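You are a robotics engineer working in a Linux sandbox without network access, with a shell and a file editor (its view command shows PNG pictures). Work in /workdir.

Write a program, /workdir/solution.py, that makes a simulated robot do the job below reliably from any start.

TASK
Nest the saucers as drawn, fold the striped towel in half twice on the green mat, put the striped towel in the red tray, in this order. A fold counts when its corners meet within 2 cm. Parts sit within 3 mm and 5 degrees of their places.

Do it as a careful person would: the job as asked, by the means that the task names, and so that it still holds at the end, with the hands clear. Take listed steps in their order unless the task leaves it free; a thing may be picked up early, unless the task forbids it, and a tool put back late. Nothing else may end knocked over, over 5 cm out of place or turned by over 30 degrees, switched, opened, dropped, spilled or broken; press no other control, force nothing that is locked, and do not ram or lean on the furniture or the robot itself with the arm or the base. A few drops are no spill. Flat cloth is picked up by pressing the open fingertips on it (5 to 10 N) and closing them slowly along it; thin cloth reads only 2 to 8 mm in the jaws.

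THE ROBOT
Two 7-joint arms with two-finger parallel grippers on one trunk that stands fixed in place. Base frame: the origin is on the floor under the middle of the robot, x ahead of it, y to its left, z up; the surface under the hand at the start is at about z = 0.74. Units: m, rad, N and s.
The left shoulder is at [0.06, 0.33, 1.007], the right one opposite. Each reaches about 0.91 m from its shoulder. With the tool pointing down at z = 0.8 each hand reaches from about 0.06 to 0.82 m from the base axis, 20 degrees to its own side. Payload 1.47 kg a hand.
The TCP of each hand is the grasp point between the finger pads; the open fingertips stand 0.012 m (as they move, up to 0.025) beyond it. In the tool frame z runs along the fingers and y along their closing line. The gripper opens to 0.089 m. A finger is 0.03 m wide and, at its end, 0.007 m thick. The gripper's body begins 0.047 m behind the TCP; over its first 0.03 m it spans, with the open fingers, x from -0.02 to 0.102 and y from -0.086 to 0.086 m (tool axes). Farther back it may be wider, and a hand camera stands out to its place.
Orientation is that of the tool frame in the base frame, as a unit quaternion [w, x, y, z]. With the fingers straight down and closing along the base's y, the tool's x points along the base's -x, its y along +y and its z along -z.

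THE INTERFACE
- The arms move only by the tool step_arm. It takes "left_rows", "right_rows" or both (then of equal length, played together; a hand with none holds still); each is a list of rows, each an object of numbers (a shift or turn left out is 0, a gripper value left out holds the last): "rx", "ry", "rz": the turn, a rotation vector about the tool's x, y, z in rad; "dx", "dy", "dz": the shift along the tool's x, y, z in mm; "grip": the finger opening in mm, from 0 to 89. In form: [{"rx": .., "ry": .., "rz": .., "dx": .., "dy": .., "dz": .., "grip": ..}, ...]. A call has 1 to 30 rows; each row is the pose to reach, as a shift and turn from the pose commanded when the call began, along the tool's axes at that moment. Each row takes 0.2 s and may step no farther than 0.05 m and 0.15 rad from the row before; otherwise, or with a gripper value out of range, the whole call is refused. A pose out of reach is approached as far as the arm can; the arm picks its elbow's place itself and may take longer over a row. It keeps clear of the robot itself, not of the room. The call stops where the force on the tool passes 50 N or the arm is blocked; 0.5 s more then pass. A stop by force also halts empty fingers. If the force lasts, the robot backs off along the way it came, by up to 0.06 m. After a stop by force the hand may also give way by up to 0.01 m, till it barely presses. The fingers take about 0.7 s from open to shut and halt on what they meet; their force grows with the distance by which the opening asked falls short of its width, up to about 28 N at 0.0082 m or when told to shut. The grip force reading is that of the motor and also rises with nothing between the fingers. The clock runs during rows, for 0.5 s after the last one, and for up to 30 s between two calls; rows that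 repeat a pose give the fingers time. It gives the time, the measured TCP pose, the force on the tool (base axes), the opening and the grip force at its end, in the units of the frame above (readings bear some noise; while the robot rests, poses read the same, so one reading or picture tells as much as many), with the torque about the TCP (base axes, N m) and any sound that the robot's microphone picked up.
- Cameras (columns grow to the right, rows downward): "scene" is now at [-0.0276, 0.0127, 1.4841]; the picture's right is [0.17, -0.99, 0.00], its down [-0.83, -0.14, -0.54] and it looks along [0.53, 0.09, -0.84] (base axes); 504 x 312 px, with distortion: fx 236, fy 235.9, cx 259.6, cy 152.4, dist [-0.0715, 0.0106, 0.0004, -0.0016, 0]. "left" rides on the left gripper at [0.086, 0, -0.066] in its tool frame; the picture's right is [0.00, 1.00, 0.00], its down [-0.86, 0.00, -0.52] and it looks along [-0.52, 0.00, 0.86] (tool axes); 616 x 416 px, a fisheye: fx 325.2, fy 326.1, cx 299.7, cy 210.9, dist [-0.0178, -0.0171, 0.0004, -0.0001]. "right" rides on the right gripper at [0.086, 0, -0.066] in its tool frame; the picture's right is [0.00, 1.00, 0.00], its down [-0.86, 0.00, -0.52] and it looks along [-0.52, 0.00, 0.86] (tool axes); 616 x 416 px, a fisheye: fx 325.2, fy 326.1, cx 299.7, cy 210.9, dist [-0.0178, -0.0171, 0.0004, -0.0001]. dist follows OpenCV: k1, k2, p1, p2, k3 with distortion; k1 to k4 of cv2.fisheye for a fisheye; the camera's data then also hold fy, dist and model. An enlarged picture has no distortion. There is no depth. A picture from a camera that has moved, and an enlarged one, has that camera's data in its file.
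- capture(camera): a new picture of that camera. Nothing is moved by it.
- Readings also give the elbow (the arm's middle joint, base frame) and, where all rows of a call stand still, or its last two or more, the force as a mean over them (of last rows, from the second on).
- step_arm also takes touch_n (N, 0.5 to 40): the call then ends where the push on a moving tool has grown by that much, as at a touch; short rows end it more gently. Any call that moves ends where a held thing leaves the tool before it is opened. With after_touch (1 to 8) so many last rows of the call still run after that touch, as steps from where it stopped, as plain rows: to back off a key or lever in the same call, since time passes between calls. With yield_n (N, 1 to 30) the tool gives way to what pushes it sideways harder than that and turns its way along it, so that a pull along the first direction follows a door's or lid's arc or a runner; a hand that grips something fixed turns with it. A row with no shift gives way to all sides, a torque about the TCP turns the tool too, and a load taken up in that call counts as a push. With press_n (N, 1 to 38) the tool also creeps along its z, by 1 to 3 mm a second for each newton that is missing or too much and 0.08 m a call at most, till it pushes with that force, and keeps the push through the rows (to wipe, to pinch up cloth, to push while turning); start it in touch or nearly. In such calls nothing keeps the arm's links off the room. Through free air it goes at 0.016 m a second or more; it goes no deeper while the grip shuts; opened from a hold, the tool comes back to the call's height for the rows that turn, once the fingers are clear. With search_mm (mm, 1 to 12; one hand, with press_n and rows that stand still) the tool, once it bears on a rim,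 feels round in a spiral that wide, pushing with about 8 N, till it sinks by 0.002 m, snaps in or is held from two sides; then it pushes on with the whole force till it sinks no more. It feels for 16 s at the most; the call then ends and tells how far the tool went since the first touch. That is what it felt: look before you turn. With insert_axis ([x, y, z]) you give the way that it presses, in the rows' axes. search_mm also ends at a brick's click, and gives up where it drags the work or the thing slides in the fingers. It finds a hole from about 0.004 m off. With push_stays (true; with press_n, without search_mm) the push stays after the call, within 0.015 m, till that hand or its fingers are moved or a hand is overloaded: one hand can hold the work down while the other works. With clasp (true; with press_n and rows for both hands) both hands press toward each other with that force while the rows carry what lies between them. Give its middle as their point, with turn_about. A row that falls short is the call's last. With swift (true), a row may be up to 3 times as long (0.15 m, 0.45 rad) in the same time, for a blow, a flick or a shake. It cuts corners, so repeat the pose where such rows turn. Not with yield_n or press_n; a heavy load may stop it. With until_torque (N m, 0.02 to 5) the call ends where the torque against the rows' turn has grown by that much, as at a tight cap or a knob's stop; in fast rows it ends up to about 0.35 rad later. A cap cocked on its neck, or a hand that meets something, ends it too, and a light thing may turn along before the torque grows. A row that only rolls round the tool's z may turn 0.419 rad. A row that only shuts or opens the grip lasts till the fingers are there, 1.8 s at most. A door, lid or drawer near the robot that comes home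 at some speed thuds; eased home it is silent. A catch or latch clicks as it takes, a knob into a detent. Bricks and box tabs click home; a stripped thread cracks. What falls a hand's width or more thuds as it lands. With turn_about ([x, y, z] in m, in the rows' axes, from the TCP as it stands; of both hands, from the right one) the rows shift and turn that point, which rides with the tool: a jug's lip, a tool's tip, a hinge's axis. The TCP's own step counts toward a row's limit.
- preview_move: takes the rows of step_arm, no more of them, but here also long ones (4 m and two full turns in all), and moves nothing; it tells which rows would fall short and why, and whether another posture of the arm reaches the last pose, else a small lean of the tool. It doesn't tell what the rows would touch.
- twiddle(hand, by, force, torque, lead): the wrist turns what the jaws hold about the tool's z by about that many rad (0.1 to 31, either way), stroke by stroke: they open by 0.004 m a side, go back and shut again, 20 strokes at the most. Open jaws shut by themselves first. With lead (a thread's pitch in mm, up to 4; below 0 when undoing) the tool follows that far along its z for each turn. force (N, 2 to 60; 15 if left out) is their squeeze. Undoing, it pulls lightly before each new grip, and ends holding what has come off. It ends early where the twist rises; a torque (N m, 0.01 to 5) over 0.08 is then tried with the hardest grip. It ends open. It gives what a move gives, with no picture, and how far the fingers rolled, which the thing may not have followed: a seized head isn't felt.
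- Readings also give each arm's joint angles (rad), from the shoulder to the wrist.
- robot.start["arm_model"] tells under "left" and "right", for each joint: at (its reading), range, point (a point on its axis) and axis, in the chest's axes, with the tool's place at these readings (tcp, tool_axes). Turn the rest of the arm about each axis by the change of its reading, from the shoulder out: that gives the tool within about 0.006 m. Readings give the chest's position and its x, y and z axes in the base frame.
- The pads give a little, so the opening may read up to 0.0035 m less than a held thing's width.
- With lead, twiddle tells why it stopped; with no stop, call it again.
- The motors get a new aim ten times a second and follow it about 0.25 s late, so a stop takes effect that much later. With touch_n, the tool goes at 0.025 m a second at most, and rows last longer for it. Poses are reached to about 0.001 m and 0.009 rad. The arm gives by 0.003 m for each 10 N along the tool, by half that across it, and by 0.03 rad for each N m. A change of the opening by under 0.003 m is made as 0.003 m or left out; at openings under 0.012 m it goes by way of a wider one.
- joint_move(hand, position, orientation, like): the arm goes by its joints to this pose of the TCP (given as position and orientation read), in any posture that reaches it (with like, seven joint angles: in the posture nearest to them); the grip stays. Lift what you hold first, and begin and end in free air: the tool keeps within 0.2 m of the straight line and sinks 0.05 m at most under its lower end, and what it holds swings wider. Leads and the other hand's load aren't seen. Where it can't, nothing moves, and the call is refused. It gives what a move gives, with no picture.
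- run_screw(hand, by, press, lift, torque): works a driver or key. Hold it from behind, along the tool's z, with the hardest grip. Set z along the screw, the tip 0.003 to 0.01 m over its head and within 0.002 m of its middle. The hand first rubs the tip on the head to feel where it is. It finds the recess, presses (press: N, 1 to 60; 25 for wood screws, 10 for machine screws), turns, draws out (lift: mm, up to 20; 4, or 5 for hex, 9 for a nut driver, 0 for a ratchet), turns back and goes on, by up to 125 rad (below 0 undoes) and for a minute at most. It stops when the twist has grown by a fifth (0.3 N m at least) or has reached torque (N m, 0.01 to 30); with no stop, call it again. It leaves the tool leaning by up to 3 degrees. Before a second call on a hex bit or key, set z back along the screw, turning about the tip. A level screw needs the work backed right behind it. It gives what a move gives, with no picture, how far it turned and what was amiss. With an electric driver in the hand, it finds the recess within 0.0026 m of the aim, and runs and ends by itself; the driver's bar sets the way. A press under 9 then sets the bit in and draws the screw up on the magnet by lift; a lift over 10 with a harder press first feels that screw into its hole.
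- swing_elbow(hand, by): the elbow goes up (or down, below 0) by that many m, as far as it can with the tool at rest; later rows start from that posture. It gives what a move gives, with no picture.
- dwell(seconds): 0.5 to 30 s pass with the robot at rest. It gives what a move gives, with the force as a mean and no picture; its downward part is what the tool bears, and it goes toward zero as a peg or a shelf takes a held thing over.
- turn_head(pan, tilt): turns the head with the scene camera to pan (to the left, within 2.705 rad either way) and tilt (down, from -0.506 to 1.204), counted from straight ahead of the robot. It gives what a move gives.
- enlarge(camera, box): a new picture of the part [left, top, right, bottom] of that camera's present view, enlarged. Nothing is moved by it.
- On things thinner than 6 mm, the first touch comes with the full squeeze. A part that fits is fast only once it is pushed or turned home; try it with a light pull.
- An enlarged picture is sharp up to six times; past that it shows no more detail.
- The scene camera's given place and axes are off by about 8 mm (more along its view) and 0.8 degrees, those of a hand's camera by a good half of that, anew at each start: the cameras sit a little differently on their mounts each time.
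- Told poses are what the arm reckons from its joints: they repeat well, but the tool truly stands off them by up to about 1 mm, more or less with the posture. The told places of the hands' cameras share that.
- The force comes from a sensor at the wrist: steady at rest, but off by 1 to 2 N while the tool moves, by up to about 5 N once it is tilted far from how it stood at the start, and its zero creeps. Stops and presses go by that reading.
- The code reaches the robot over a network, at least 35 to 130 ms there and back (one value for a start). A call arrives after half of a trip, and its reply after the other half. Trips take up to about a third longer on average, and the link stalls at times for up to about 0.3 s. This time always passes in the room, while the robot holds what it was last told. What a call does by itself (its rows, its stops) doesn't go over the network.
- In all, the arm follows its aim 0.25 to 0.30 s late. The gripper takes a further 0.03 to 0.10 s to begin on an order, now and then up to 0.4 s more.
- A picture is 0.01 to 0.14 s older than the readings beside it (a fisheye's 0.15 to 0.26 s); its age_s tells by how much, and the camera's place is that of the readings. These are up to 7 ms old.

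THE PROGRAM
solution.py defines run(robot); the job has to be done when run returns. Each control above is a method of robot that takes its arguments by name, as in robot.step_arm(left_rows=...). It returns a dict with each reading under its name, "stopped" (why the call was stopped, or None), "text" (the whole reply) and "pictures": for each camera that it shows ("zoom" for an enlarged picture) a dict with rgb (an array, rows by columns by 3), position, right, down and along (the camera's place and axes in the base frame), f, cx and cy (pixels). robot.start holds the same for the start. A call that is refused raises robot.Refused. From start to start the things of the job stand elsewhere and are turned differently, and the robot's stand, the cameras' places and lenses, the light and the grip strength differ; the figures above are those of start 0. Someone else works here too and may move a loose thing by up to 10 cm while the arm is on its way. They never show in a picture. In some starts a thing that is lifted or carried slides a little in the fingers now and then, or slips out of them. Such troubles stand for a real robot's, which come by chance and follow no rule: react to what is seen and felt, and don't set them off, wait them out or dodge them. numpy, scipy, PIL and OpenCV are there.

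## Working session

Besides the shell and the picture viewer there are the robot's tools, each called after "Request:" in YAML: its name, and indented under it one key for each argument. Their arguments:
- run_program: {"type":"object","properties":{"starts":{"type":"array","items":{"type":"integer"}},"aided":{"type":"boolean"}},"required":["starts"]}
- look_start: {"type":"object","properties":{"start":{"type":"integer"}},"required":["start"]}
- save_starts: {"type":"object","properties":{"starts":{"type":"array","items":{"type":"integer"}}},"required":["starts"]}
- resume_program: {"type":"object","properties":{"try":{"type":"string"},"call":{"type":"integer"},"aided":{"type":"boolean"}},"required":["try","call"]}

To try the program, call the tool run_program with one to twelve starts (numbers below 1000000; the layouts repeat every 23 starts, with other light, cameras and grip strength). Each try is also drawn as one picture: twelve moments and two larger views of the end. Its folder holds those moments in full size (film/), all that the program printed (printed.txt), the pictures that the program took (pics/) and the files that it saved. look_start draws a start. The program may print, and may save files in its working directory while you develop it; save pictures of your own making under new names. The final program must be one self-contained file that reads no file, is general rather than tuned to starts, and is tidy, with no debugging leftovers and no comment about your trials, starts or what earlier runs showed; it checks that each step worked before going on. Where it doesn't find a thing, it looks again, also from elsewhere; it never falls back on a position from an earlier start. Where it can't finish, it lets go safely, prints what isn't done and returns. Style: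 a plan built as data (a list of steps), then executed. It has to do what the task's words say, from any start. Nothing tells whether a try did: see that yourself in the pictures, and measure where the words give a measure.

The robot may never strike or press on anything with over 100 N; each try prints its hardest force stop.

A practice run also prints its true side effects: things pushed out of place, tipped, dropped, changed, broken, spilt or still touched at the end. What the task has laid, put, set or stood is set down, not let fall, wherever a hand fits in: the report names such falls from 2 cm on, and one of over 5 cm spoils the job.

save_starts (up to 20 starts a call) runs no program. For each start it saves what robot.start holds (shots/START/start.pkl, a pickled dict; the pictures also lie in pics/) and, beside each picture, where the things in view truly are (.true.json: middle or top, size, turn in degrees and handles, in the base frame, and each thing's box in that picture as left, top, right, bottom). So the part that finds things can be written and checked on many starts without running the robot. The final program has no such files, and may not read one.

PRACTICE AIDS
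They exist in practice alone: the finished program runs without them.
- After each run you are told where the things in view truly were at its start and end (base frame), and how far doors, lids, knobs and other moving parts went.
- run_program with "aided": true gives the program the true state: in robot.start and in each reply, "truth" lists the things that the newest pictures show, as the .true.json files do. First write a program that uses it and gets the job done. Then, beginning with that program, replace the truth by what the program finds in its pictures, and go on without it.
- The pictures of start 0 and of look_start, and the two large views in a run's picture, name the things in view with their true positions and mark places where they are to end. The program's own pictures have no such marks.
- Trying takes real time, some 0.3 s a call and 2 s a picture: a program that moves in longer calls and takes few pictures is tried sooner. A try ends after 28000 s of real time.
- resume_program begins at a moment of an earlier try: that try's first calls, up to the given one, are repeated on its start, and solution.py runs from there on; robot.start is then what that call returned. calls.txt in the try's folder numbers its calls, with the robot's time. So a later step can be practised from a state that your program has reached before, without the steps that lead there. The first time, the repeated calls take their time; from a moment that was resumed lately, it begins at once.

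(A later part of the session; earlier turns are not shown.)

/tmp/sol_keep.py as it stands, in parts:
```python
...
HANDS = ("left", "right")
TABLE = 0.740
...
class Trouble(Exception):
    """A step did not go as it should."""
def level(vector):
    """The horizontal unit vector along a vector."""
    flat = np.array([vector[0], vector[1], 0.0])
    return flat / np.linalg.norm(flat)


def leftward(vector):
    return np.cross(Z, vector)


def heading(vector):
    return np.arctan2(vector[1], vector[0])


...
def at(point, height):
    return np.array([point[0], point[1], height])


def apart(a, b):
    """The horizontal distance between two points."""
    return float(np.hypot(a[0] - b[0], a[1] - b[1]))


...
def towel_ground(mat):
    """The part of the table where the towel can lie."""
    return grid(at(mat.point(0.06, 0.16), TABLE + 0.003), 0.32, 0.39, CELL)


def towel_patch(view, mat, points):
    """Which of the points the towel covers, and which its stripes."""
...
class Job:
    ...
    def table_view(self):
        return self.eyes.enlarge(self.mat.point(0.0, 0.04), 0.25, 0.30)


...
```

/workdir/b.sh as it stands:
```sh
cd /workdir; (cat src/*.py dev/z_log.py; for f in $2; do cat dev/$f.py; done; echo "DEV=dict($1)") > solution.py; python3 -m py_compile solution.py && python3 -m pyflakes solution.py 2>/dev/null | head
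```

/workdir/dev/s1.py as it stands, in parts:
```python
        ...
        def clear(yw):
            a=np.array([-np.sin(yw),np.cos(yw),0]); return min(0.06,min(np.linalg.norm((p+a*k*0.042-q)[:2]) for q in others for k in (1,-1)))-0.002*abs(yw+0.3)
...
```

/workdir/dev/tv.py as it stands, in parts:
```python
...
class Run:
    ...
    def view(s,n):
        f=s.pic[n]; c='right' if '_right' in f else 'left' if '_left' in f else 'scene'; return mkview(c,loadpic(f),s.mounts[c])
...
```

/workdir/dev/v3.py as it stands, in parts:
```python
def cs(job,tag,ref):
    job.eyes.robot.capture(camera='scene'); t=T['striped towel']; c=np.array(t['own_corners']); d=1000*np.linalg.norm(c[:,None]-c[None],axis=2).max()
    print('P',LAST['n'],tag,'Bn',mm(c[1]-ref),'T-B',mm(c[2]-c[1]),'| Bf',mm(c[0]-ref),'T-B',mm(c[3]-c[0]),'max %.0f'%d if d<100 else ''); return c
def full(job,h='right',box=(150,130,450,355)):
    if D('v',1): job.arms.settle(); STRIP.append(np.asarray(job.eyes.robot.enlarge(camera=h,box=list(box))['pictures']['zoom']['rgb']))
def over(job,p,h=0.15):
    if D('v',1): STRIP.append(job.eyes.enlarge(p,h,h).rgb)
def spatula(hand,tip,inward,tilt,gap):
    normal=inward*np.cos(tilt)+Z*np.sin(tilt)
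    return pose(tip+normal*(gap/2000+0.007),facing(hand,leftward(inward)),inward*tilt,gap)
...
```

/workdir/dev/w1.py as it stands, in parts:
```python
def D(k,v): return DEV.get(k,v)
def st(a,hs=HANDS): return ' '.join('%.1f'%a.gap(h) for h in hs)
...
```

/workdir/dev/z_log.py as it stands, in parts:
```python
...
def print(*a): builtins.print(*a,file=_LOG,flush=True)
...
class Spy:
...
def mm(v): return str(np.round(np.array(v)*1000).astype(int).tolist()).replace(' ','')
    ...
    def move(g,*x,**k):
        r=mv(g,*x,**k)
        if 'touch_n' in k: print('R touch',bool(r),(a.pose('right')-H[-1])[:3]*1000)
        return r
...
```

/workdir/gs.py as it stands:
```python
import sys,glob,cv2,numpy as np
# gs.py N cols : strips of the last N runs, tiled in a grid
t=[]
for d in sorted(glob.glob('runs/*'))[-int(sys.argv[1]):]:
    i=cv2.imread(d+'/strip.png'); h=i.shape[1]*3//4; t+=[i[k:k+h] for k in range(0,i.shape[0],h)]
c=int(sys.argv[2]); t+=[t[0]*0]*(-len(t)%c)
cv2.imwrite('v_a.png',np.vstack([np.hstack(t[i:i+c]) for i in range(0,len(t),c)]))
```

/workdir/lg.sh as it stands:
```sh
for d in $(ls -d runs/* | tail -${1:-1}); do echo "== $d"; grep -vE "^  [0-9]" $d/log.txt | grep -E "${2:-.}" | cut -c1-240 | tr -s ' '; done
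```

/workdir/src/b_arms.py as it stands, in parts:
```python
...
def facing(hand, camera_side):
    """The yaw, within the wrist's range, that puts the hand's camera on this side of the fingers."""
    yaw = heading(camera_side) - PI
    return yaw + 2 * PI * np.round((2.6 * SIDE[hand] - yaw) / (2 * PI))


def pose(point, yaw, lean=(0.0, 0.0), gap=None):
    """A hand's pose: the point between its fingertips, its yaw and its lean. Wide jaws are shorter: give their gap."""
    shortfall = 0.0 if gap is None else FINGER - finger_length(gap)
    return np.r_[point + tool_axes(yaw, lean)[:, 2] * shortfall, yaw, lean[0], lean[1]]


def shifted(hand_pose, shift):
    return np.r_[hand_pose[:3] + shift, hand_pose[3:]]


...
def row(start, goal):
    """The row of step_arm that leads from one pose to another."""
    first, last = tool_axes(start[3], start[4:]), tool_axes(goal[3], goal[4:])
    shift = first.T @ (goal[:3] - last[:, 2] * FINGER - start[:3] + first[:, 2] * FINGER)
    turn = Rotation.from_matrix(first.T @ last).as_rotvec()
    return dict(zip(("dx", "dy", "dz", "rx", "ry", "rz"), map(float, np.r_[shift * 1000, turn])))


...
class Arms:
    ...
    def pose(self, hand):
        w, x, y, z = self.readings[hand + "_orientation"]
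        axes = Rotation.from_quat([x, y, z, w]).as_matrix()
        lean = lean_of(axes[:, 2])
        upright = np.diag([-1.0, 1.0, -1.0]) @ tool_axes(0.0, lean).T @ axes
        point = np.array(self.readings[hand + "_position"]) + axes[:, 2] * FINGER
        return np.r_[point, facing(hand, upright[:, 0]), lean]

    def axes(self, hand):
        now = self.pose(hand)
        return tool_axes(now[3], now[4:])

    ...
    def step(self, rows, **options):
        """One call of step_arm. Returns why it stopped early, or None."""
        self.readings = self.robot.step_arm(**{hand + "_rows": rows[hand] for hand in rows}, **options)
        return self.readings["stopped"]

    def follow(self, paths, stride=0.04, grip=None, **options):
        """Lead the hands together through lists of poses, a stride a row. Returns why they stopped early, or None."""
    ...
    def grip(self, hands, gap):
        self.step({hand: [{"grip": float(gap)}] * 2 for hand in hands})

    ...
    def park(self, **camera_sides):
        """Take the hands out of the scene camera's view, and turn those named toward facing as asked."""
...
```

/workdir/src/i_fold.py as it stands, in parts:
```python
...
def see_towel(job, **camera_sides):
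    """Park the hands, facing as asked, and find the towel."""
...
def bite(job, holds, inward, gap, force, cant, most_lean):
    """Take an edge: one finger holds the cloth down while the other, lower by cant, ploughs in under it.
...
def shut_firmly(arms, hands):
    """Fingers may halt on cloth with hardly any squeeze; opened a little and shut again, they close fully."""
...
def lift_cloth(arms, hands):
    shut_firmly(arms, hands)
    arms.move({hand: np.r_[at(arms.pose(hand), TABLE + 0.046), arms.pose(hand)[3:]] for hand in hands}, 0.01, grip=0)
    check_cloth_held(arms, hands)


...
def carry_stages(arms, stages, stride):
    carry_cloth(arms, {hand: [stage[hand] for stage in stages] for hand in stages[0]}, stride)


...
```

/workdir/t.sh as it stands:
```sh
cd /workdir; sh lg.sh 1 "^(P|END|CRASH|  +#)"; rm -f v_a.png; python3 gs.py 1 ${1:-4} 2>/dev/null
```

View /workdir/v_a.png

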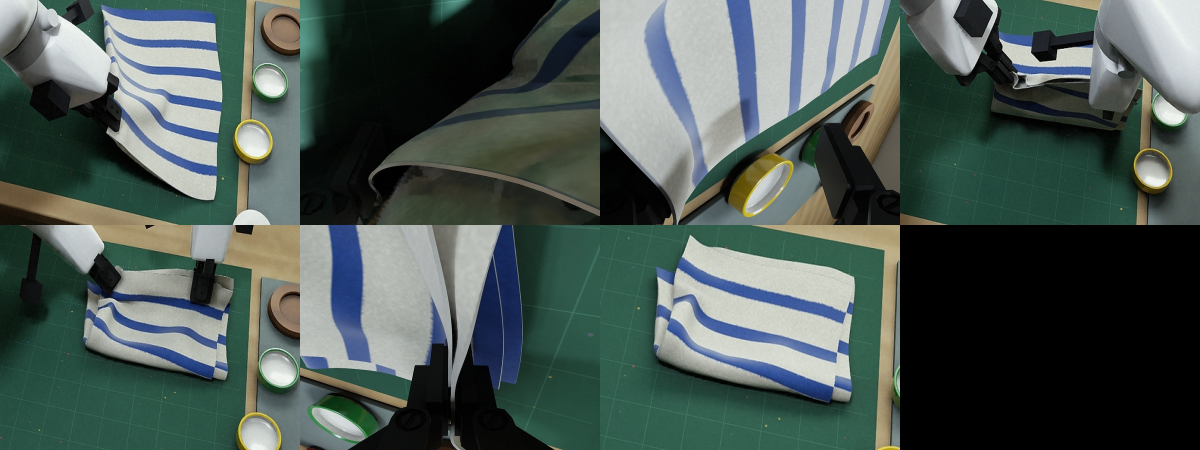

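```bash
cd /workdir; cat > dev/v4.py <<'E'
def trace_edge(covered, start, end, outward):
    """Where the outline runs between two points that lie roughly on it: these points, moved onto it."""
    length, way = apart(start, end), level(end - start)
    stations, offsets = (covered - start) @ way, (covered - start) @ outward
    marks = np.arange(0.0, length, 0.005)
    outermost = np.array([offsets[(np.abs(stations - mark) < 0.0025) & (offsets < 0.04)].max(initial=-0.04) for mark in marks])
    line = least_squares(lambda ends: np.interp(marks, [0, length], ends) - outermost, [np.median(outermost)] * 2, loss="cauchy", f_scale=0.002)
    if np.median(np.abs(line.fun)) > 0.004 or np.abs(line.x).max() > 0.035:
        raise Trouble("the towel's edge is not in sight")
    return start + outward * line.x[0], end + outward * line.x[1]
def fold_ahead(job):
    a=job.arms; t=see_towel(job,left=X,right=Y); STRIP.clear()
    ahead=t.ahead; left=leftward(ahead); ref=at(t.near_right,TABLE); cs(job,'start',ref); d=D('d',0.028)
    yaw=facing('left',ahead); p=t.near_left+ahead*0.022-left*d; tilt=D('tilt',0.85); G=D('G',60)
    bite(job,{'left':(p,yaw)},-left,d*1000+16,9,0.005,0.18); lift_cloth(a,['left'])
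    def A(f,l,h,lean=0.0,roll=0.0): return pose(at(p+ahead*f+left*l,TABLE+h),yaw+roll,-left*lean)
    def B(f,l,h,gap=G,tl=tilt): return spatula('right',ref+ahead*f+left*l+Z*h,ahead,tl,gap)
    H=D('H',0.10); l0=D('l0',0.095); l1=D('l1',0.042); dp=D('dp',0.02); lam=D('lam',0.7); dq=D('dq',dp+0.003); hz=D('hz',0.003)
    a.move({'left':A(D('af',0.0),D('al',-0.02),H,lam)},0.012); c=cs(job,'raised '+st(a,['left']),ref)
    a.move({'right':B(-0.04,-0.02,0.12,tl=0.0)},grip=G); a.readings=a.robot.swing_elbow(hand='right',by=0.2)
    a.follow({'right':[B(-0.05,0.03,0.02),B(-0.035,l0,0.002)]},0.02); full(job)
    a.move({'right':B(dp,l0,0.002)},0.01); cs(job,'in',ref); full(job)
    a.move({'right':B(dp,l1+0.008,D('hs',0.002))},0.01); cs(job,'slid',ref); full(job)
    a.move({'left':A(0,0.0,0.04,lam),'right':B(dq,l1,hz)},0.01); cs(job,'lowered',ref); full(job)
    first=a.pose('right'); a.step({'right':[dict(row(first,B(dq,l1,hz,max(g,4))),grip=float(g)) for g in list(np.arange(G-8,10,-8))+[0,0]]})
    shut_firmly(a,['right']); cs(job,'shut '+st(a),ref); full(job); tw=D('tw',0.025)
    carry_stages(a,[{'left':A(-tw,0,0.022,lam),'right':np.r_[at(a.pose('right')[:3]-ahead*tw,TABLE+0.018),a.pose('right')[3:]]}],0.01)
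    c=cs(job,'towed',ref); view=job.table_view(); STRIP.append(view.rgb)
    points=towel_ground(job.mat); patch,_=towel_patch(view,job.mat,points); covered=points[patch]*[1,1,0]+Z*TABLE
    back=-ahead*tw
    o0,o1=trace_edge(covered,ref+back+ahead*0.09,t.far_right+back-ahead*0.02,-left)
    f0,f1=trace_edge(covered,t.far_right+back+left*0.04,t.far_left+back-left*0.04,ahead)
    fw=level(o1-o0); le=leftward(fw); nf=-leftward(level(f1-f0))
    tips={h:at(a.pose(h),TABLE) for h in HANDS}; R={h:(f0-tips[h])@nf/(fw@nf)-0.15 for h in HANDS}
    tp=a.pose('right')[:3]; print('P R',mm(list(R.values())),'depth B,T',mm((tp-c[1:3])@a.axes('right')[:,2]),'w %.0f'%(1000*(tips['right']-o0)@le),'true',mm((tp-c[1:3])@le),'ang %.1f %.1f'%(np.degrees(heading(fw)),np.degrees(heading(nf))))
    ro=D('roll',2.4); sh=D('short',0.008); sy=D('sy',0.0); ln=D('lean',-0.4)
    def arc(f,h,lean,roll):
        P={k:tips[k]+fw*(R[k]*(1+f)-sh*max(f,0))+le*sy*max(f,0)+Z*h for k in HANDS}
        return {'left':pose(P['left']+Z*0.005,facing('left',fw)+roll*ro,-le*lam),'right':pose(P['right'],facing('right',le),fw*lean)}
    carry_stages(a,[arc(-0.88,0.05,tilt*0.8,0.2),arc(-0.63,0.088,tilt*0.6,0.35),arc(-0.3,0.11,0.25,0.5),arc(0.2,0.11,0,0.7),arc(0.7,0.073,ln*0.7,0.9),arc(1,D('ze',0.014),ln,1)],0.012); cs(job,'laid '+st(a),ref)
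    a.grip(HANDS,25); a.follow({'right':[shifted(a.pose('right'),ahead*0.012+Z*0.02),shifted(a.pose('right'),ahead*0.02+Z*0.07)],'left':[shifted(a.pose('left'),-a.axes('left')[:,2]*k) for k in (0.03,0.08)]},0.012)
    a.park(); cs(job,'end',ref); over(job,ref+ahead*0.2+left*0.1,0.11)
E
sh b.sh "$(cat dev/m2.txt),a=1,H=0.12,l0=0.105,al=-0.03,af=0.01" "r0 w1 v3 v4"
```

```text
(no output)
```

Request:
resume_program:
  try: "157_start2"
  call: 72
  aided: true

```text
start 2: the program ran to its end; ended at 217 s after 58 calls; force stops 0; side effects: none; picture: runs/158_start2/film.png
truly, at the start (base frame, m): blue mixing saucer middle [0.295, -0.347, 0.755], turned -71.0 degrees; green mixing saucer middle [0.503, -0.18, 0.755], turned 83.0 degrees; yellow mixing saucer middle [0.405, -0.156, 0.755], turned 110.0 degrees; orange mixing saucer middle [0.593, -0.335, 0.755], turned 157.0 degrees; red mixing saucer middle [0.43, -0.354, 0.755], turned -104.0 degrees; saucer lid middle [0.279, -0.161, 0.759], turned 6.0 degrees; striped towel middle [0.371, 0.467, 0.732], its own corners [[0.49, 0.613, 0.635], [0.198, 0.625, 0.682], [0.258, 0.246, 0.742], [0.553, 0.295, 0.744]], 86% lying open; green mat top [0.475, 0.1, 0.74], turned -90.0 degrees; linen tray top [0.675, 0.475, 0.744], turned -90.0 degrees; saucer board middle [0.475, -0.255, 0.743], turned -90.0 degrees; saucer stand middle [0.605, -0.207, 0.753], turned -90.0 degrees; red tray middle [0.675, 0.475, 0.752], turned -90.0 degrees
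truly, at the end (base frame, m): blue mixing saucer middle [0.295, -0.347, 0.755], turned -71.0 degrees; green mixing saucer middle [0.503, -0.18, 0.755], turned 83.0 degrees; yellow mixing saucer middle [0.405, -0.156, 0.755], turned 110.0 degrees; orange mixing saucer middle [0.593, -0.335, 0.755], turned 157.0 degrees; red mixing saucer middle [0.43, -0.354, 0.755], turned -104.0 degrees; saucer lid middle [0.279, -0.161, 0.759], turned 6.0 degrees; striped towel middle [0.514, 0.01, 0.745], its own corners [[0.589, -0.103, 0.741], [0.585, -0.073, 0.746], [0.6, -0.069, 0.741], [0.581, -0.105, 0.746]], 29% lying open; green mat top [0.475, 0.1, 0.74], turned -90.0 degrees; linen tray top [0.675, 0.475, 0.744], turned -90.0 degrees; saucer board middle [0.475, -0.255, 0.743], turned -90.0 degrees; red tray middle [0.675, 0.475, 0.752], turned -90.0 degrees; saucer stand middle [0.605, -0.207, 0.753], turned -90.0 degrees
```

```bash
cd /workdir; sh t.sh
```

```text
== runs/158_start2
P 10 start Bn [6,7,1] T-B [-5,-4,3] | Bf [302,10,1] T-B [-3,-1,5] 
P 22 raised 2.5 Bn [0,19,1] T-B [-5,-5,2] | Bf [300,28,1] T-B [-8,-4,6] 
P 29 in Bn [-1,28,1] T-B [-3,0,3] | Bf [299,28,1] T-B [-9,-4,6] 
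P 33 slid Bn [2,9,8] T-B [-3,-2,9] | Bf [300,28,1] T-B [-9,-4,5] 
P 37 lowered Bn [9,0,17] T-B [-5,1,7] | Bf [300,28,1] T-B [-9,-4,5] 
P 42 shut 2.5 2.8 Bn [11,-1,22] T-B [-3,1,9] | Bf [300,28,1] T-B [-9,-4,5] 
P 46 towed Bn [-15,-2,28] T-B [-3,1,9] | Bf [275,7,1] T-B [-8,-3,5] 
P R [115,120] depth B,T [21,29] w 68 true [41,40] ang 7.7 7.1
P 50 laid 2.5 2.5 Bn [249,31,35] T-B [7,3,3] | Bf [264,5,1] T-B [-8,-2,5] max 48
P 57 end Bn [260,35,6] T-B [15,4,-5] | Bf [264,5,1] T-B [-8,-2,5] max 41
```

View /workdir/v_a.png

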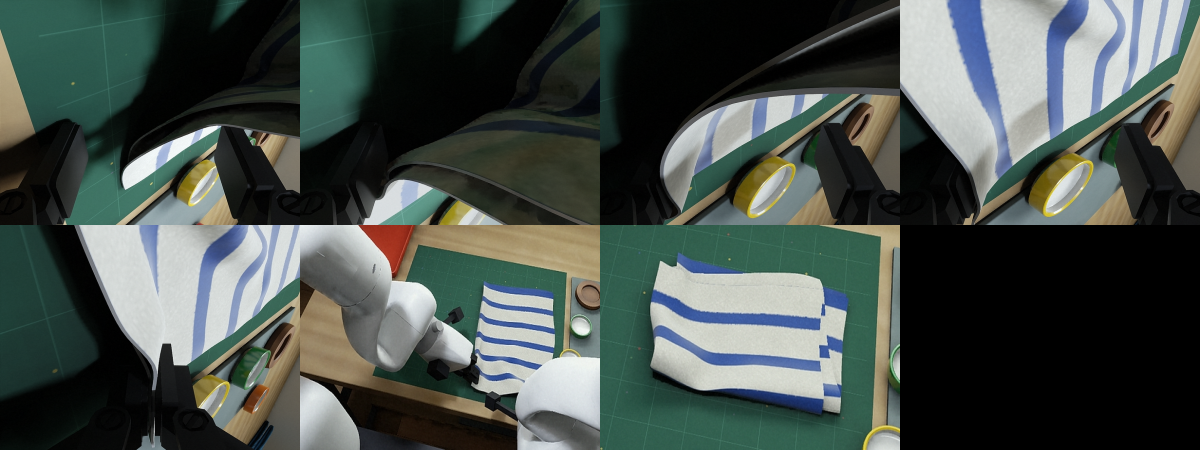

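```bash
cd /workdir; ls; ls src dev; wc -l src/*.py; cat b.sh t.sh lg.sh; cat dev/m2.txt
```

```text
__pycache__
b.sh
dev
ed.py
gs.py
hz.py
hz2.py
k1.py
k2.py
k3.py
kin.py
last.sh
lg.sh
mont.py
pics
runs
sheet.py
shots
show.sh
sl.sh
solution.py
src
ss.py
st.py
start0
t.sh
v.sh
v_a.png
v_b.png
dev:
cam.py
e1.py
e10.py
e11.py
e12.py
e13.py
e14.py
e15.py
e16.py
e17.py
e18.py
e19.py
e2.py
e20.py
e21.py
e22.py
e23.py
e24.py
e25.py
e26.py
e27.py
e28.py
e3.py
e30.py
e31.py
e32.py
e33.py
e34.py
e35.py
e36.py
e37.py
e38.py
e39.py
e4.py
e40.py
e41.py
e42.py
e43.py
e44.py
e45.py
e46.py
e47.py
e48.py
e5.py
e6.py
e7.py
e8.py
e9.py
h1.py
h2.py
h3.py
h4.py
lay.py
m10.txt
m16.txt
m2.txt
m24.txt
m7.txt
old_fold.py
p1.py
p2.py
p3.py
p4.py
p5.py
p6.py
p7.py
q.py
q2.py
q3.py
r0.py
rs.py
s1.py
s2.py
s3.py
sh1.py
t_bias.py
t_cand.py
tv.py
u1.py
u2.py
u3.py
v1.py
v2.py
v3.py
v4.py
w1.py
w2.py
w3.py
x0.py
x1.py
z_log.py

src:
a_head.py
b_arms.py
c_view.py
d_mat.py
e_round.py
f_towel.py
g_job.py
h_nest.py
i_fold.py
j_plan.py
   58 src/a_head.py
  185 src/b_arms.py
   72 src/c_view.py
  144 src/d_mat.py
  145 src/e_round.py
   91 src/f_towel.py
   40 src/g_job.py
  250 src/h_nest.py
  226 src/i_fold.py
   41 src/j_plan.py
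 1252 total
cd /workdir; (cat src/*.py dev/z_log.py; for f in $2; do cat dev/$f.py; done; echo "DEV=dict($1)") > solution.py; python3 -m py_compile solution.py && python3 -m pyflakes solution.py 2>/dev/null | head
cd /workdir; sh lg.sh 1 "^(P|END|CRASH|  +#)"; rm -f v_a.png; python3 gs.py 1 ${1:-4} 2>/dev/null
for d in $(ls -d runs/* | tail -${1:-1}); do echo "== $d"; grep -vE "^  [0-9]" $d/log.txt | grep -E "${2:-.}" | cut -c1-240 | tr -s ' '; done
mat=[0.4737, 0.0993, 0.74],ang=0.0047,mounts={'right': [0.00034, -0.00352, -0.00654, -0.00823, -0.00176, -0.00823], 'scene': [0.00201, 0.00222, -0.02546, -0.01219, -0.0031, -0.0008], 'left': [0.0, 0.0, 0.0, 0.0, 0.0, 0.0]}
```

```bash
cd /workdir; cat dev/v3.py; echo ------------; cat dev/v4.py; echo -----------; cat dev/w1.py; echo ----------; cat dev/w3.py; echo -------; cat dev/r0.py
```

```text
def cs(job,tag,ref):
    job.eyes.robot.capture(camera='scene'); t=T['striped towel']; c=np.array(t['own_corners']); d=1000*np.linalg.norm(c[:,None]-c[None],axis=2).max()
    print('P',LAST['n'],tag,'Bn',mm(c[1]-ref),'T-B',mm(c[2]-c[1]),'| Bf',mm(c[0]-ref),'T-B',mm(c[3]-c[0]),'max %.0f'%d if d<100 else ''); return c
def full(job,h='right',box=(150,130,450,355)):
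    if D('v',1): job.arms.settle(); STRIP.append(np.asarray(job.eyes.robot.enlarge(camera=h,box=list(box))['pictures']['zoom']['rgb']))
def over(job,p,h=0.15):
    if D('v',1): STRIP.append(job.eyes.enlarge(p,h,h).rgb)
def spatula(hand,tip,inward,tilt,gap):
    normal=inward*np.cos(tilt)+Z*np.sin(tilt)
    return pose(tip+normal*(gap/2000+0.007),facing(hand,leftward(inward)),inward*tilt,gap)
def fold_across(job):
    arms = job.arms
    ends = {"left": -1, "right": 1}
    towel = see_towel(job, **{hand: X * end for hand, end in ends.items()})
    ahead = -leftward(towel.left)
    holds = {1: (towel.far_left + towel.far_right) / 2 - ahead * 0.022, -1: (towel.near_left + towel.near_right) / 2 + ahead * 0.022}
    pinch(job, {hand: pose(holds[end] + Z * 0.002, facing(hand, ahead * end)) for hand, end in ends.items()}, 44, 6)
    lift_cloth(arms, HANDS); g=st(arms)
    def line(y, height, lean):
        return {hand: pose(np.array([folding_place(job.mat)[0] + end * apart(*holds.values()) / 2, y, TABLE + height]),
                           facing(hand, X * end), (0.0, -lean)) for hand, end in ends.items()}
    touchdown = max(-0.14, job.mat.centre[1]-0.22)
    raised = {hand: np.r_[at(arms.pose(hand), TABLE + 0.15), arms.pose(hand)[3], 0.0, 0.0] for hand in HANDS}
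    carry_stages(arms, [raised, line((towel.centre[1] + touchdown) / 2, 0.222, 0.0), line(touchdown, 0.222, 0.0)], 0.015)
    carry_stages(arms, [line(touchdown + 0.01, 0.205, 0.0), line(touchdown + 0.21, 0.008, 0.3)], 0.012)
    arms.grip(HANDS, 25)
    arms.draw_back(HANDS, 0.07); cs(job,'fold1 '+g,np.array([0,0,TABLE]))
def fold_ahead(job):
    a=job.arms; t=see_towel(job,left=X,right=Y); STRIP.clear()
    ahead=t.ahead; left=leftward(ahead); ref=at(t.near_right,TABLE); cs(job,'start',ref); d=D('d',0.028)
    yaw=facing('left',ahead); p=t.near_left+ahead*0.022-left*d; tilt=D('tilt',0.85); G=D('G',60)
    bite(job,{'left':(p,yaw)},-left,d*1000+16,9,0.005,0.18); lift_cloth(a,['left'])
    def A(f,l,h,lean=0.0,roll=0.0): return pose(at(p+ahead*f+left*l,TABLE+h),yaw+roll,-left*lean)
    def B(f,l,h,gap=G,tl=tilt): return spatula('right',ref+ahead*f+left*l+Z*h,ahead,tl,gap)
    H=D('H',0.10); l0=D('l0',0.095); l1=D('l1',0.042); dp=D('dp',0.02); lam=D('lam',0.7)
    a.move({'left':A(0,-0.02,H,lam)},0.012); c=cs(job,'raised '+st(a,['left']),ref); over(job,ref+ahead*0.12+left*0.1)
    a.move({'right':B(-0.04,-0.02,0.12,tl=0.0)},grip=G); a.readings=a.robot.swing_elbow(hand='right',by=0.2)
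    a.follow({'right':[B(-0.05,0.03,0.02),B(-0.035,l0,0.002)]},0.02); print('P j',a.readings['right_joint angles'])
    a.move({'right':B(dp,l0,0.002)},0.01); full(job)
    a.move({'right':B(dp,l1+0.008,0.002)},0.01)
    a.move({'left':A(0,0.0,0.04,lam),'right':B(dp+0.003,l1,0.003)},0.01); cs(job,'lowered',ref); full(job)
    first=a.pose('right'); a.step({'right':[dict(row(first,B(dp+0.003,l1,0.003,max(g,4))),grip=float(g)) for g in list(np.arange(G-8,10,-8))+[0,0]]})
    shut_firmly(a,['right']); c=cs(job,'shut '+st(a),ref); tip=a.pose('right')[:3]; e=(tip-c[1:3].mean(0))@a.axes('right')[:,2]; print('P tip',mm(tip-ref),'depth %.0f'%(e*1000),a.readings['right_ft_force'])
    R=0.15-e; y=(tip-ref)@left; end=R-D('short',0.005); ro=D('roll',2.4)
    def arc(f,h,lean,roll,fa=0.0): return {'left':A(0.15-0.022+f+fa,0.0,h+0.005,lam,roll*ro),'right':pose(ref+ahead*(0.15+f)+left*y+Z*h,facing('right',left),ahead*lean)}
    ln=D('lean',-0.4)
    carry_stages(a,[arc(-R*0.9,R*0.4,tilt*0.8,0.2),arc(-R*0.65,R*0.72,tilt*0.6,0.35),arc(-R*0.3,R*0.92,0.25,0.5)],0.012); cs(job,'up '+st(a),ref); over(job,ref+ahead*0.15+left*0.1+Z*0.03)
    carry_stages(a,[arc(R*0.2,R*0.92,0,0.7),arc(end*0.7,R*0.6,ln*0.7,0.9),arc(end,D('ze',0.014),ln,1)],0.012); cs(job,'laid '+st(a),ref); over(job,ref+ahead*0.22+left*0.1); full(job); print('P j',a.readings['right_joint angles'],a.readings['left_joint angles'])
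    a.grip(HANDS,25); a.follow({'right':[shifted(a.pose('right'),ahead*0.012+Z*0.02),shifted(a.pose('right'),ahead*0.02+Z*0.07)],'left':[shifted(a.pose('left'),-a.axes('left')[:,2]*k) for k in (0.03,0.08)]},0.012)
    a.park(); cs(job,'end',ref); over(job,ref+ahead*0.22+left*0.1,0.11)
def main(job):
    try:
        for f in (fold_across,fold_ahead)[D('a',0):D('b',4)]: f(job)
    except Trouble as t: print('P',t)
------------
def trace_edge(covered, start, end, outward):
    """Where the outline runs between two points that lie roughly on it: these points, moved onto it."""
    length, way = apart(start, end), level(end - start)
    stations, offsets = (covered - start) @ way, (covered - start) @ outward
    marks = np.arange(0.0, length, 0.005)
    outermost = np.array([offsets[(np.abs(stations - mark) < 0.0025) & (offsets < 0.04)].max(initial=-0.04) for mark in marks])
    line = least_squares(lambda ends: np.interp(marks, [0, length], ends) - outermost, [np.median(outermost)] * 2, loss="cauchy", f_scale=0.002)
    if np.median(np.abs(line.fun)) > 0.004 or np.abs(line.x).max() > 0.035:
        raise Trouble("the towel's edge is not in sight")
    return start + outward * line.x[0], end + outward * line.x[1]
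def fold_ahead(job):
    a=job.arms; t=see_towel(job,left=X,right=Y); STRIP.clear()
    ahead=t.ahead; left=leftward(ahead); ref=at(t.near_right,TABLE); cs(job,'start',ref); d=D('d',0.028)
    yaw=facing('left',ahead); p=t.near_left+ahead*0.022-left*d; tilt=D('tilt',0.85); G=D('G',60)
    bite(job,{'left':(p,yaw)},-left,d*1000+16,9,0.005,0.18); lift_cloth(a,['left'])
    def A(f,l,h,lean=0.0,roll=0.0): return pose(at(p+ahead*f+left*l,TABLE+h),yaw+roll,-left*lean)
    def B(f,l,h,gap=G,tl=tilt): return spatula('right',ref+ahead*f+left*l+Z*h,ahead,tl,gap)
    H=D('H',0.10); l0=D('l0',0.095); l1=D('l1',0.042); dp=D('dp',0.02); lam=D('lam',0.7); dq=D('dq',dp+0.003); hz=D('hz',0.003)
    a.move({'left':A(D('af',0.0),D('al',-0.02),H,lam)},0.012); c=cs(job,'raised '+st(a,['left']),ref)
    a.move({'right':B(-0.04,-0.02,0.12,tl=0.0)},grip=G); a.readings=a.robot.swing_elbow(hand='right',by=0.2)
    a.follow({'right':[B(-0.05,0.03,0.02),B(-0.035,l0,0.002)]},0.02); full(job)
    a.move({'right':B(dp,l0,0.002)},0.01); cs(job,'in',ref); full(job)
    a.move({'right':B(dp,l1+0.008,D('hs',0.002))},0.01); cs(job,'slid',ref); full(job)
    a.move({'left':A(0,0.0,0.04,lam),'right':B(dq,l1,hz)},0.01); cs(job,'lowered',ref); full(job)
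    first=a.pose('right'); a.step({'right':[dict(row(first,B(dq,l1,hz,max(g,4))),grip=float(g)) for g in list(np.arange(G-8,10,-8))+[0,0]]})
    shut_firmly(a,['right']); cs(job,'shut '+st(a),ref); full(job); tw=D('tw',0.025)
    carry_stages(a,[{'left':A(-tw,0,0.022,lam),'right':np.r_[at(a.pose('right')[:3]-ahead*tw,TABLE+0.018),a.pose('right')[3:]]}],0.01)
    c=cs(job,'towed',ref); view=job.table_view(); STRIP.append(view.rgb)
    points=towel_ground(job.mat); patch,_=towel_patch(view,job.mat,points); covered=points[patch]*[1,1,0]+Z*TABLE
    back=-ahead*tw
    o0,o1=trace_edge(covered,ref+back+ahead*0.09,t.far_right+back-ahead*0.02,-left)
    f0,f1=trace_edge(covered,t.far_right+back+left*0.04,t.far_left+back-left*0.04,ahead)
    fw=level(o1-o0); le=leftward(fw); nf=-leftward(level(f1-f0))
    tips={h:at(a.pose(h),TABLE) for h in HANDS}; R={h:(f0-tips[h])@nf/(fw@nf)-0.15 for h in HANDS}
    tp=a.pose('right')[:3]; print('P R',mm(list(R.values())),'depth B,T',mm((tp-c[1:3])@a.axes('right')[:,2]),'w %.0f'%(1000*(tips['right']-o0)@le),'true',mm((tp-c[1:3])@le),'ang %.1f %.1f'%(np.degrees(heading(fw)),np.degrees(heading(nf))))
    ro=D('roll',2.4); sh=D('short',0.008); sy=D('sy',0.0); ln=D('lean',-0.4)
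    def arc(f,h,lean,roll):
        P={k:tips[k]+fw*(R[k]*(1+f)-sh*max(f,0))+le*sy*max(f,0)+Z*h for k in HANDS}
        return {'left':pose(P['left']+Z*0.005,facing('left',fw)+roll*ro,-le*lam),'right':pose(P['right'],facing('right',le),fw*lean)}
    carry_stages(a,[arc(-0.88,0.05,tilt*0.8,0.2),arc(-0.63,0.088,tilt*0.6,0.35),arc(-0.3,0.11,0.25,0.5),arc(0.2,0.11,0,0.7),arc(0.7,0.073,ln*0.7,0.9),arc(1,D('ze',0.014),ln,1)],0.012); cs(job,'laid '+st(a),ref)
    a.grip(HANDS,25); a.follow({'right':[shifted(a.pose('right'),ahead*0.012+Z*0.02),shifted(a.pose('right'),ahead*0.02+Z*0.07)],'left':[shifted(a.pose('left'),-a.axes('left')[:,2]*k) for k in (0.03,0.08)]},0.012)
    a.park(); cs(job,'end',ref); over(job,ref+ahead*0.2+left*0.1,0.11)
-----------
def D(k,v): return DEV.get(k,v)
def st(a,hs=HANDS): return ' '.join('%.1f'%a.gap(h) for h in hs)
def quad(job,tag,fw=Y):
    job.eyes.robot.capture(camera='scene'); t=T['striped towel']; c=np.array(t['own_corners']); d=1000*np.linalg.norm(c[:,None]-c[None],axis=2).max()
    R=np.array([fw,leftward(fw),Z])[:2]; print('P',tag,'F',mm(R@(c[3]-c[0])),'N',mm(R@(c[2]-c[1])),*(('Bn-Bf',mm(R@(c[1]-c[0])),'max %.0f'%d) if d<250 else ()))
def shot(job,centre,hx=0.12,hy=0.15):
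    if D('v',0): STRIP.append(job.eyes.enlarge(at(centre,TABLE),hx,hy).rgb)
def lies_ready(towel, mat):
    return (towel.misfit(TOWEL_DEPTH+0.002, TOWEL_WIDTH) < 0.01 and towel.left[1] > np.cos(0.07) and apart(towel.centre, folding_place(mat)) < 0.025)
def folding_place(mat):
    return np.array([np.clip(0.47, mat.centre[0] - 0.045, mat.centre[0] + 0.045), np.clip(0.0, mat.centre[1] - 0.025, mat.centre[1] + 0.025), TABLE])
def lay_down(arms, line, length, drag, lean, low):
    ahead = 0.04 + drag
    carry_stages(arms, [line(0.0, length + 0.01, 0.0), line(0.04, length - 0.018, lean*D('el',0.0)), line(ahead, length - 0.018, lean*D('el',0.0)),
                        line(ahead + 0.42 * length, 0.6 * length, lean*max(0.5,D('el',0.0))), line(ahead + 0.78 * length, low, lean)], 0.012)
def fold_across(job):
    arms = job.arms
    on_left = job.mat.centre[1] > 0.02
    ends = {"left": 1, "right": -1} if on_left else {"left": -1, "right": 1}
    towel = see_towel(job, **{hand: X * end for hand, end in ends.items()})
    ahead = -leftward(towel.left)
    holds = {1: (towel.far_left + towel.far_right) / 2 - ahead * 0.022, -1: (towel.near_left + towel.near_right) / 2 + ahead * 0.022}
    pinch(job, {hand: pose(holds[end] + Z * 0.002, facing(hand, ahead * end)) for hand, end in ends.items()}, 44, 6)
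    lift_cloth(arms, HANDS); g=st(arms)
    def line(y, height, lean):
        return {hand: pose(np.array([folding_place(job.mat)[0] + end * apart(*holds.values()) / 2, y, TABLE + height]),
                           facing(hand, X * end), (0.0, -lean)) for hand, end in ends.items()}
    touchdown = -0.03 if on_left else max(-0.17, job.stack.centre[1] + 0.16)
    raised = {hand: np.r_[at(arms.pose(hand), TABLE + 0.15), arms.pose(hand)[3], 0.0, 0.0] for hand in HANDS}
    carry_stages(arms, [raised, line((towel.centre[1] + touchdown) / 2, 0.222, 0.0), line(touchdown, 0.222, 0.0)], 0.015)
    carry_stages(arms, [line(touchdown + 0.01, 0.205, 0.0), line(touchdown + 0.21, 0.008, 0.3)], 0.012)
    arms.grip(HANDS, 25)
    arms.draw_back(HANDS, 0.07); quad(job,'fold1 '+g)
    if see_towel(job, left=Y, right=-Y).misfit(TOWEL_DEPTH, TOWEL_WIDTH / 2) > 0.03:
        raise Trouble("the first fold does not lie right")
def fold_ahead(job):
    a=job.arms; t=see_towel(job,left=Y,right=-Y)
    ahead=t.ahead; left=leftward(ahead); g=D('g',75); L=0.15-g/2000
    holds={"left":(t.far_left+t.near_left)/2-left*D('pi',0.025),"right":(t.far_right+t.near_right)/2+left*D('po',0.02)}
    def spot(h,gap=None): return {k:pose(holds[k]+Z*h,facing(k,left*SIDE[k]),gap=gap) for k in HANDS}
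    pinch(job,spot(0.002),g,D('F',8)); s=st(a); lift_cloth(a,HANDS); s+=' > '+st(a)
    half=apart(*holds.values())/2; y=max(0.0,job.mat.centre[1]-0.04) if job.mat.centre[1]>-0.02 else job.mat.centre[1]+0.05
    def line(f,h,lean): return {k:pose(np.array([0.60-f,y+half*SIDE[k],TABLE+h]),facing(k,Y*SIDE[k]),(lean,0.0)) for k in HANDS}
    carry_stages(a,[spot(0.09),spot(L+0.04),line(0,L+0.04,0)],0.015)
    lay_down(a,lambda f,h,l:line(f,h+0.007*(h>0.09),l),L,D('dr2',0.07),D('lean',0.6),0.014)
    a.grip(HANDS,20); a.draw_back(HANDS,0.07); quad(job,'fold2 '+s)
    if see_towel(job, left=X).misfit(TOWEL_DEPTH / 2, TOWEL_WIDTH / 2) > 0.05:
        raise Trouble("the second fold does not lie right")
def take_spine(job,towel):
    side=level(towel.far_left-towel.near_left); forward=leftward(side); d=D('d',0.042)
    bite(job,{"left":((towel.far_left+towel.near_left)/2-forward*d,facing("left",side))},-forward,d*1000+16,9,D('cant',0.007),0.18)
    lift_cloth(job.arms,["left"]); return forward
def square_up(job):
    arms=job.arms; towel=see_towel(job,left=X); shot(job,towel.centre); forward=take_spine(job,towel); g=st(arms,['left'])
    now=arms.pose('left'); head=at(now,TABLE); L=0.21-D('d',0.042)
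    start=np.array([job.mat.centre[0]-0.04,max(job.mat.centre[1]-0.1,-0.12),TABLE])
    def line(f,h,lean): return {'left':pose(start+Y*f+Z*h,facing('left',X),(0.0,-lean))}
    carry_stages(arms,[{'left':pose(head-forward*b+Z*h,now[3])} for b,h in ((0.04,0.11),(0.13,0.165),(0.16,0.2))]+[line(0,0.2,0)],0.012); arms.settle()
    lay_down(arms,line,L,D('dr',0.09),D('l3',0.2),0.025)
    arms.grip(["left"],22); arms.draw_back(["left"],0.08); arms.park(); quad(job,'squared '+g)
def stow(job):
    arms=job.arms; towel=see_towel(job,left=X); shot(job,towel.centre); tray=see_tray(job); forward=take_spine(job,towel); g=st(arms,['left'])
    head=at(arms.pose("left"),TABLE)
    way=[tray.point(-0.33,-0.06),tray.point(-0.25,0.04),tray.point(-0.17,0.03)]
    tp=towing_path(head,head-forward*0.13,way); n=len(tp); H=D('H',0.06)
    tp+=towing_path(tp[-1][0],tp[-1][0]-tp[-1][1]*0.13,[tray.point(-0.08,0.03),tray.point(0.06,0.005)])
    path=[pose(at(p,TABLE+(0.035 if i<n-3 else H if (p-tray.centre)[0]<-0.08 else 0.04)),facing("left",-leftward(f)),-f*0.2) for i,(p,f) in enumerate(tp)]
    carry_cloth(arms,{"left":path+[pose(at(tray.point(0.07,0.0),TABLE+0.02),path[-1][3],path[-1][4:]*2)]},0.02)
    arms.grip(["left"],22); arms.draw_back(["left"],0.08); arms.park(); quad(job,'tray '+g,X); shot(job,tray.centre,0.14,0.17)
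PLAN[-3:]=[Step(f.__name__,f,(),1) for f in (fold_across,fold_ahead,square_up,stow)]
def main(job):
    try:
        for f in (fold_across,fold_ahead,square_up,stow)[D('a',0):D('b',4)]: f(job)
    except Trouble as t: print('P',t)
----------
_dp=dev_plan
def dev_plan():
    _dp(); PLAN[-4:]=PLAN[-4:][:DEV.get('b',4)]
def let_go(job):
    a=job.arms
    try:
        a.grip(HANDS,25); a.rise(HANDS,TABLE+0.15); a.park()
    except Exception: pass
-------
def resumed(robot):
    spy=Spy(robot); job=Job(spy); LAST['job']=job
    job.mat=Rectangle(np.array(DEV['mat']),DEV['ang'],MAT_SIZE); job.eyes.mounts={k:np.array(v) for k,v in DEV['mounts'].items()}
    _fake(job); job.arms.settle(); job.eyes.look('scene'); return job
def corners(job,tag=None):
    job.eyes.robot.capture(camera='scene'); c=np.array(T['striped towel']['own_corners'])
    if tag: print('W',tag,'FR-FL',mm(c[3]-c[0]),'NR-NL',mm(c[2]-c[1]),'FL',mm(c[0]-job.mat.centre),'NL',mm(c[1]-job.mat.centre))
    return c
def run(robot):
    try: main(resumed(robot))
    except Exception: print('CRASH',[l.strip() for l in traceback.format_exc().splitlines() if "solution.py" in l][-3:],traceback.format_exc().splitlines()[-1])
    if STRIP: cv2.imwrite('strip.png',np.vstack([cv2.resize(i.astype(np.uint8),(300,225),interpolation=cv2.INTER_AREA) for i in STRIP])[...,::-1])
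def four(job,tag):
    job.eyes.robot.capture(camera='scene'); t=T['striped towel']; c=np.array(t['own_corners'])
    print('W',tag,'FL',mm((c[0]-job.mat.centre)[:2]),'FR',mm(c[3]-c[0]),'NR',mm(c[2]-c[0]),'NL',mm(c[1]-c[0]),'max %.0f'%(1000*np.linalg.norm(c[:,None]-c[None],axis=2).max()),'top %.0f'%((t['top_z']-TABLE)*1000)); return c
def shot(job,centre,hx=0.13,hy=0.17):
    STRIP.append(job.eyes.enlarge(at(centre,TABLE),hx,hy).rgb)
def st(a,hs=HANDS): return ' '.join('%.1f/%.0f'%(a.gap(h),a.readings[h+'_finger_force']) for h in hs)
def blind(job):
    global stripes_have_moved
    stripes_have_moved=lambda *a:False; job.table_view=lambda:None
def zoom(job,h='right'):
    job.arms.settle(); p=job.eyes.robot.enlarge(camera=h,box=[170,170,430,365])['pictures']['zoom']; STRIP.append(np.asarray(p['rgb']))
def pairs(job,tag,turn=0.0):
    job.eyes.robot.capture(camera='scene'); t=T['striped towel']; c0=np.array(t['own_corners']); c=c0@Rotation.from_euler('z',turn).as_matrix(); d=np.linalg.norm(c[:,None]-c[None],axis=2).max()*1000
    print('W',tag,'F',mm(c[3]-c[0]),'N',mm(c[2]-c[1]),'NR-FR',mm(c[2]-c[3]),'max %.0f'%d if d<100 else '','top %.0f'%((t['top_z']-TABLE)*1000)); return c0
def D(k,v): return DEV.get(k,v)
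```

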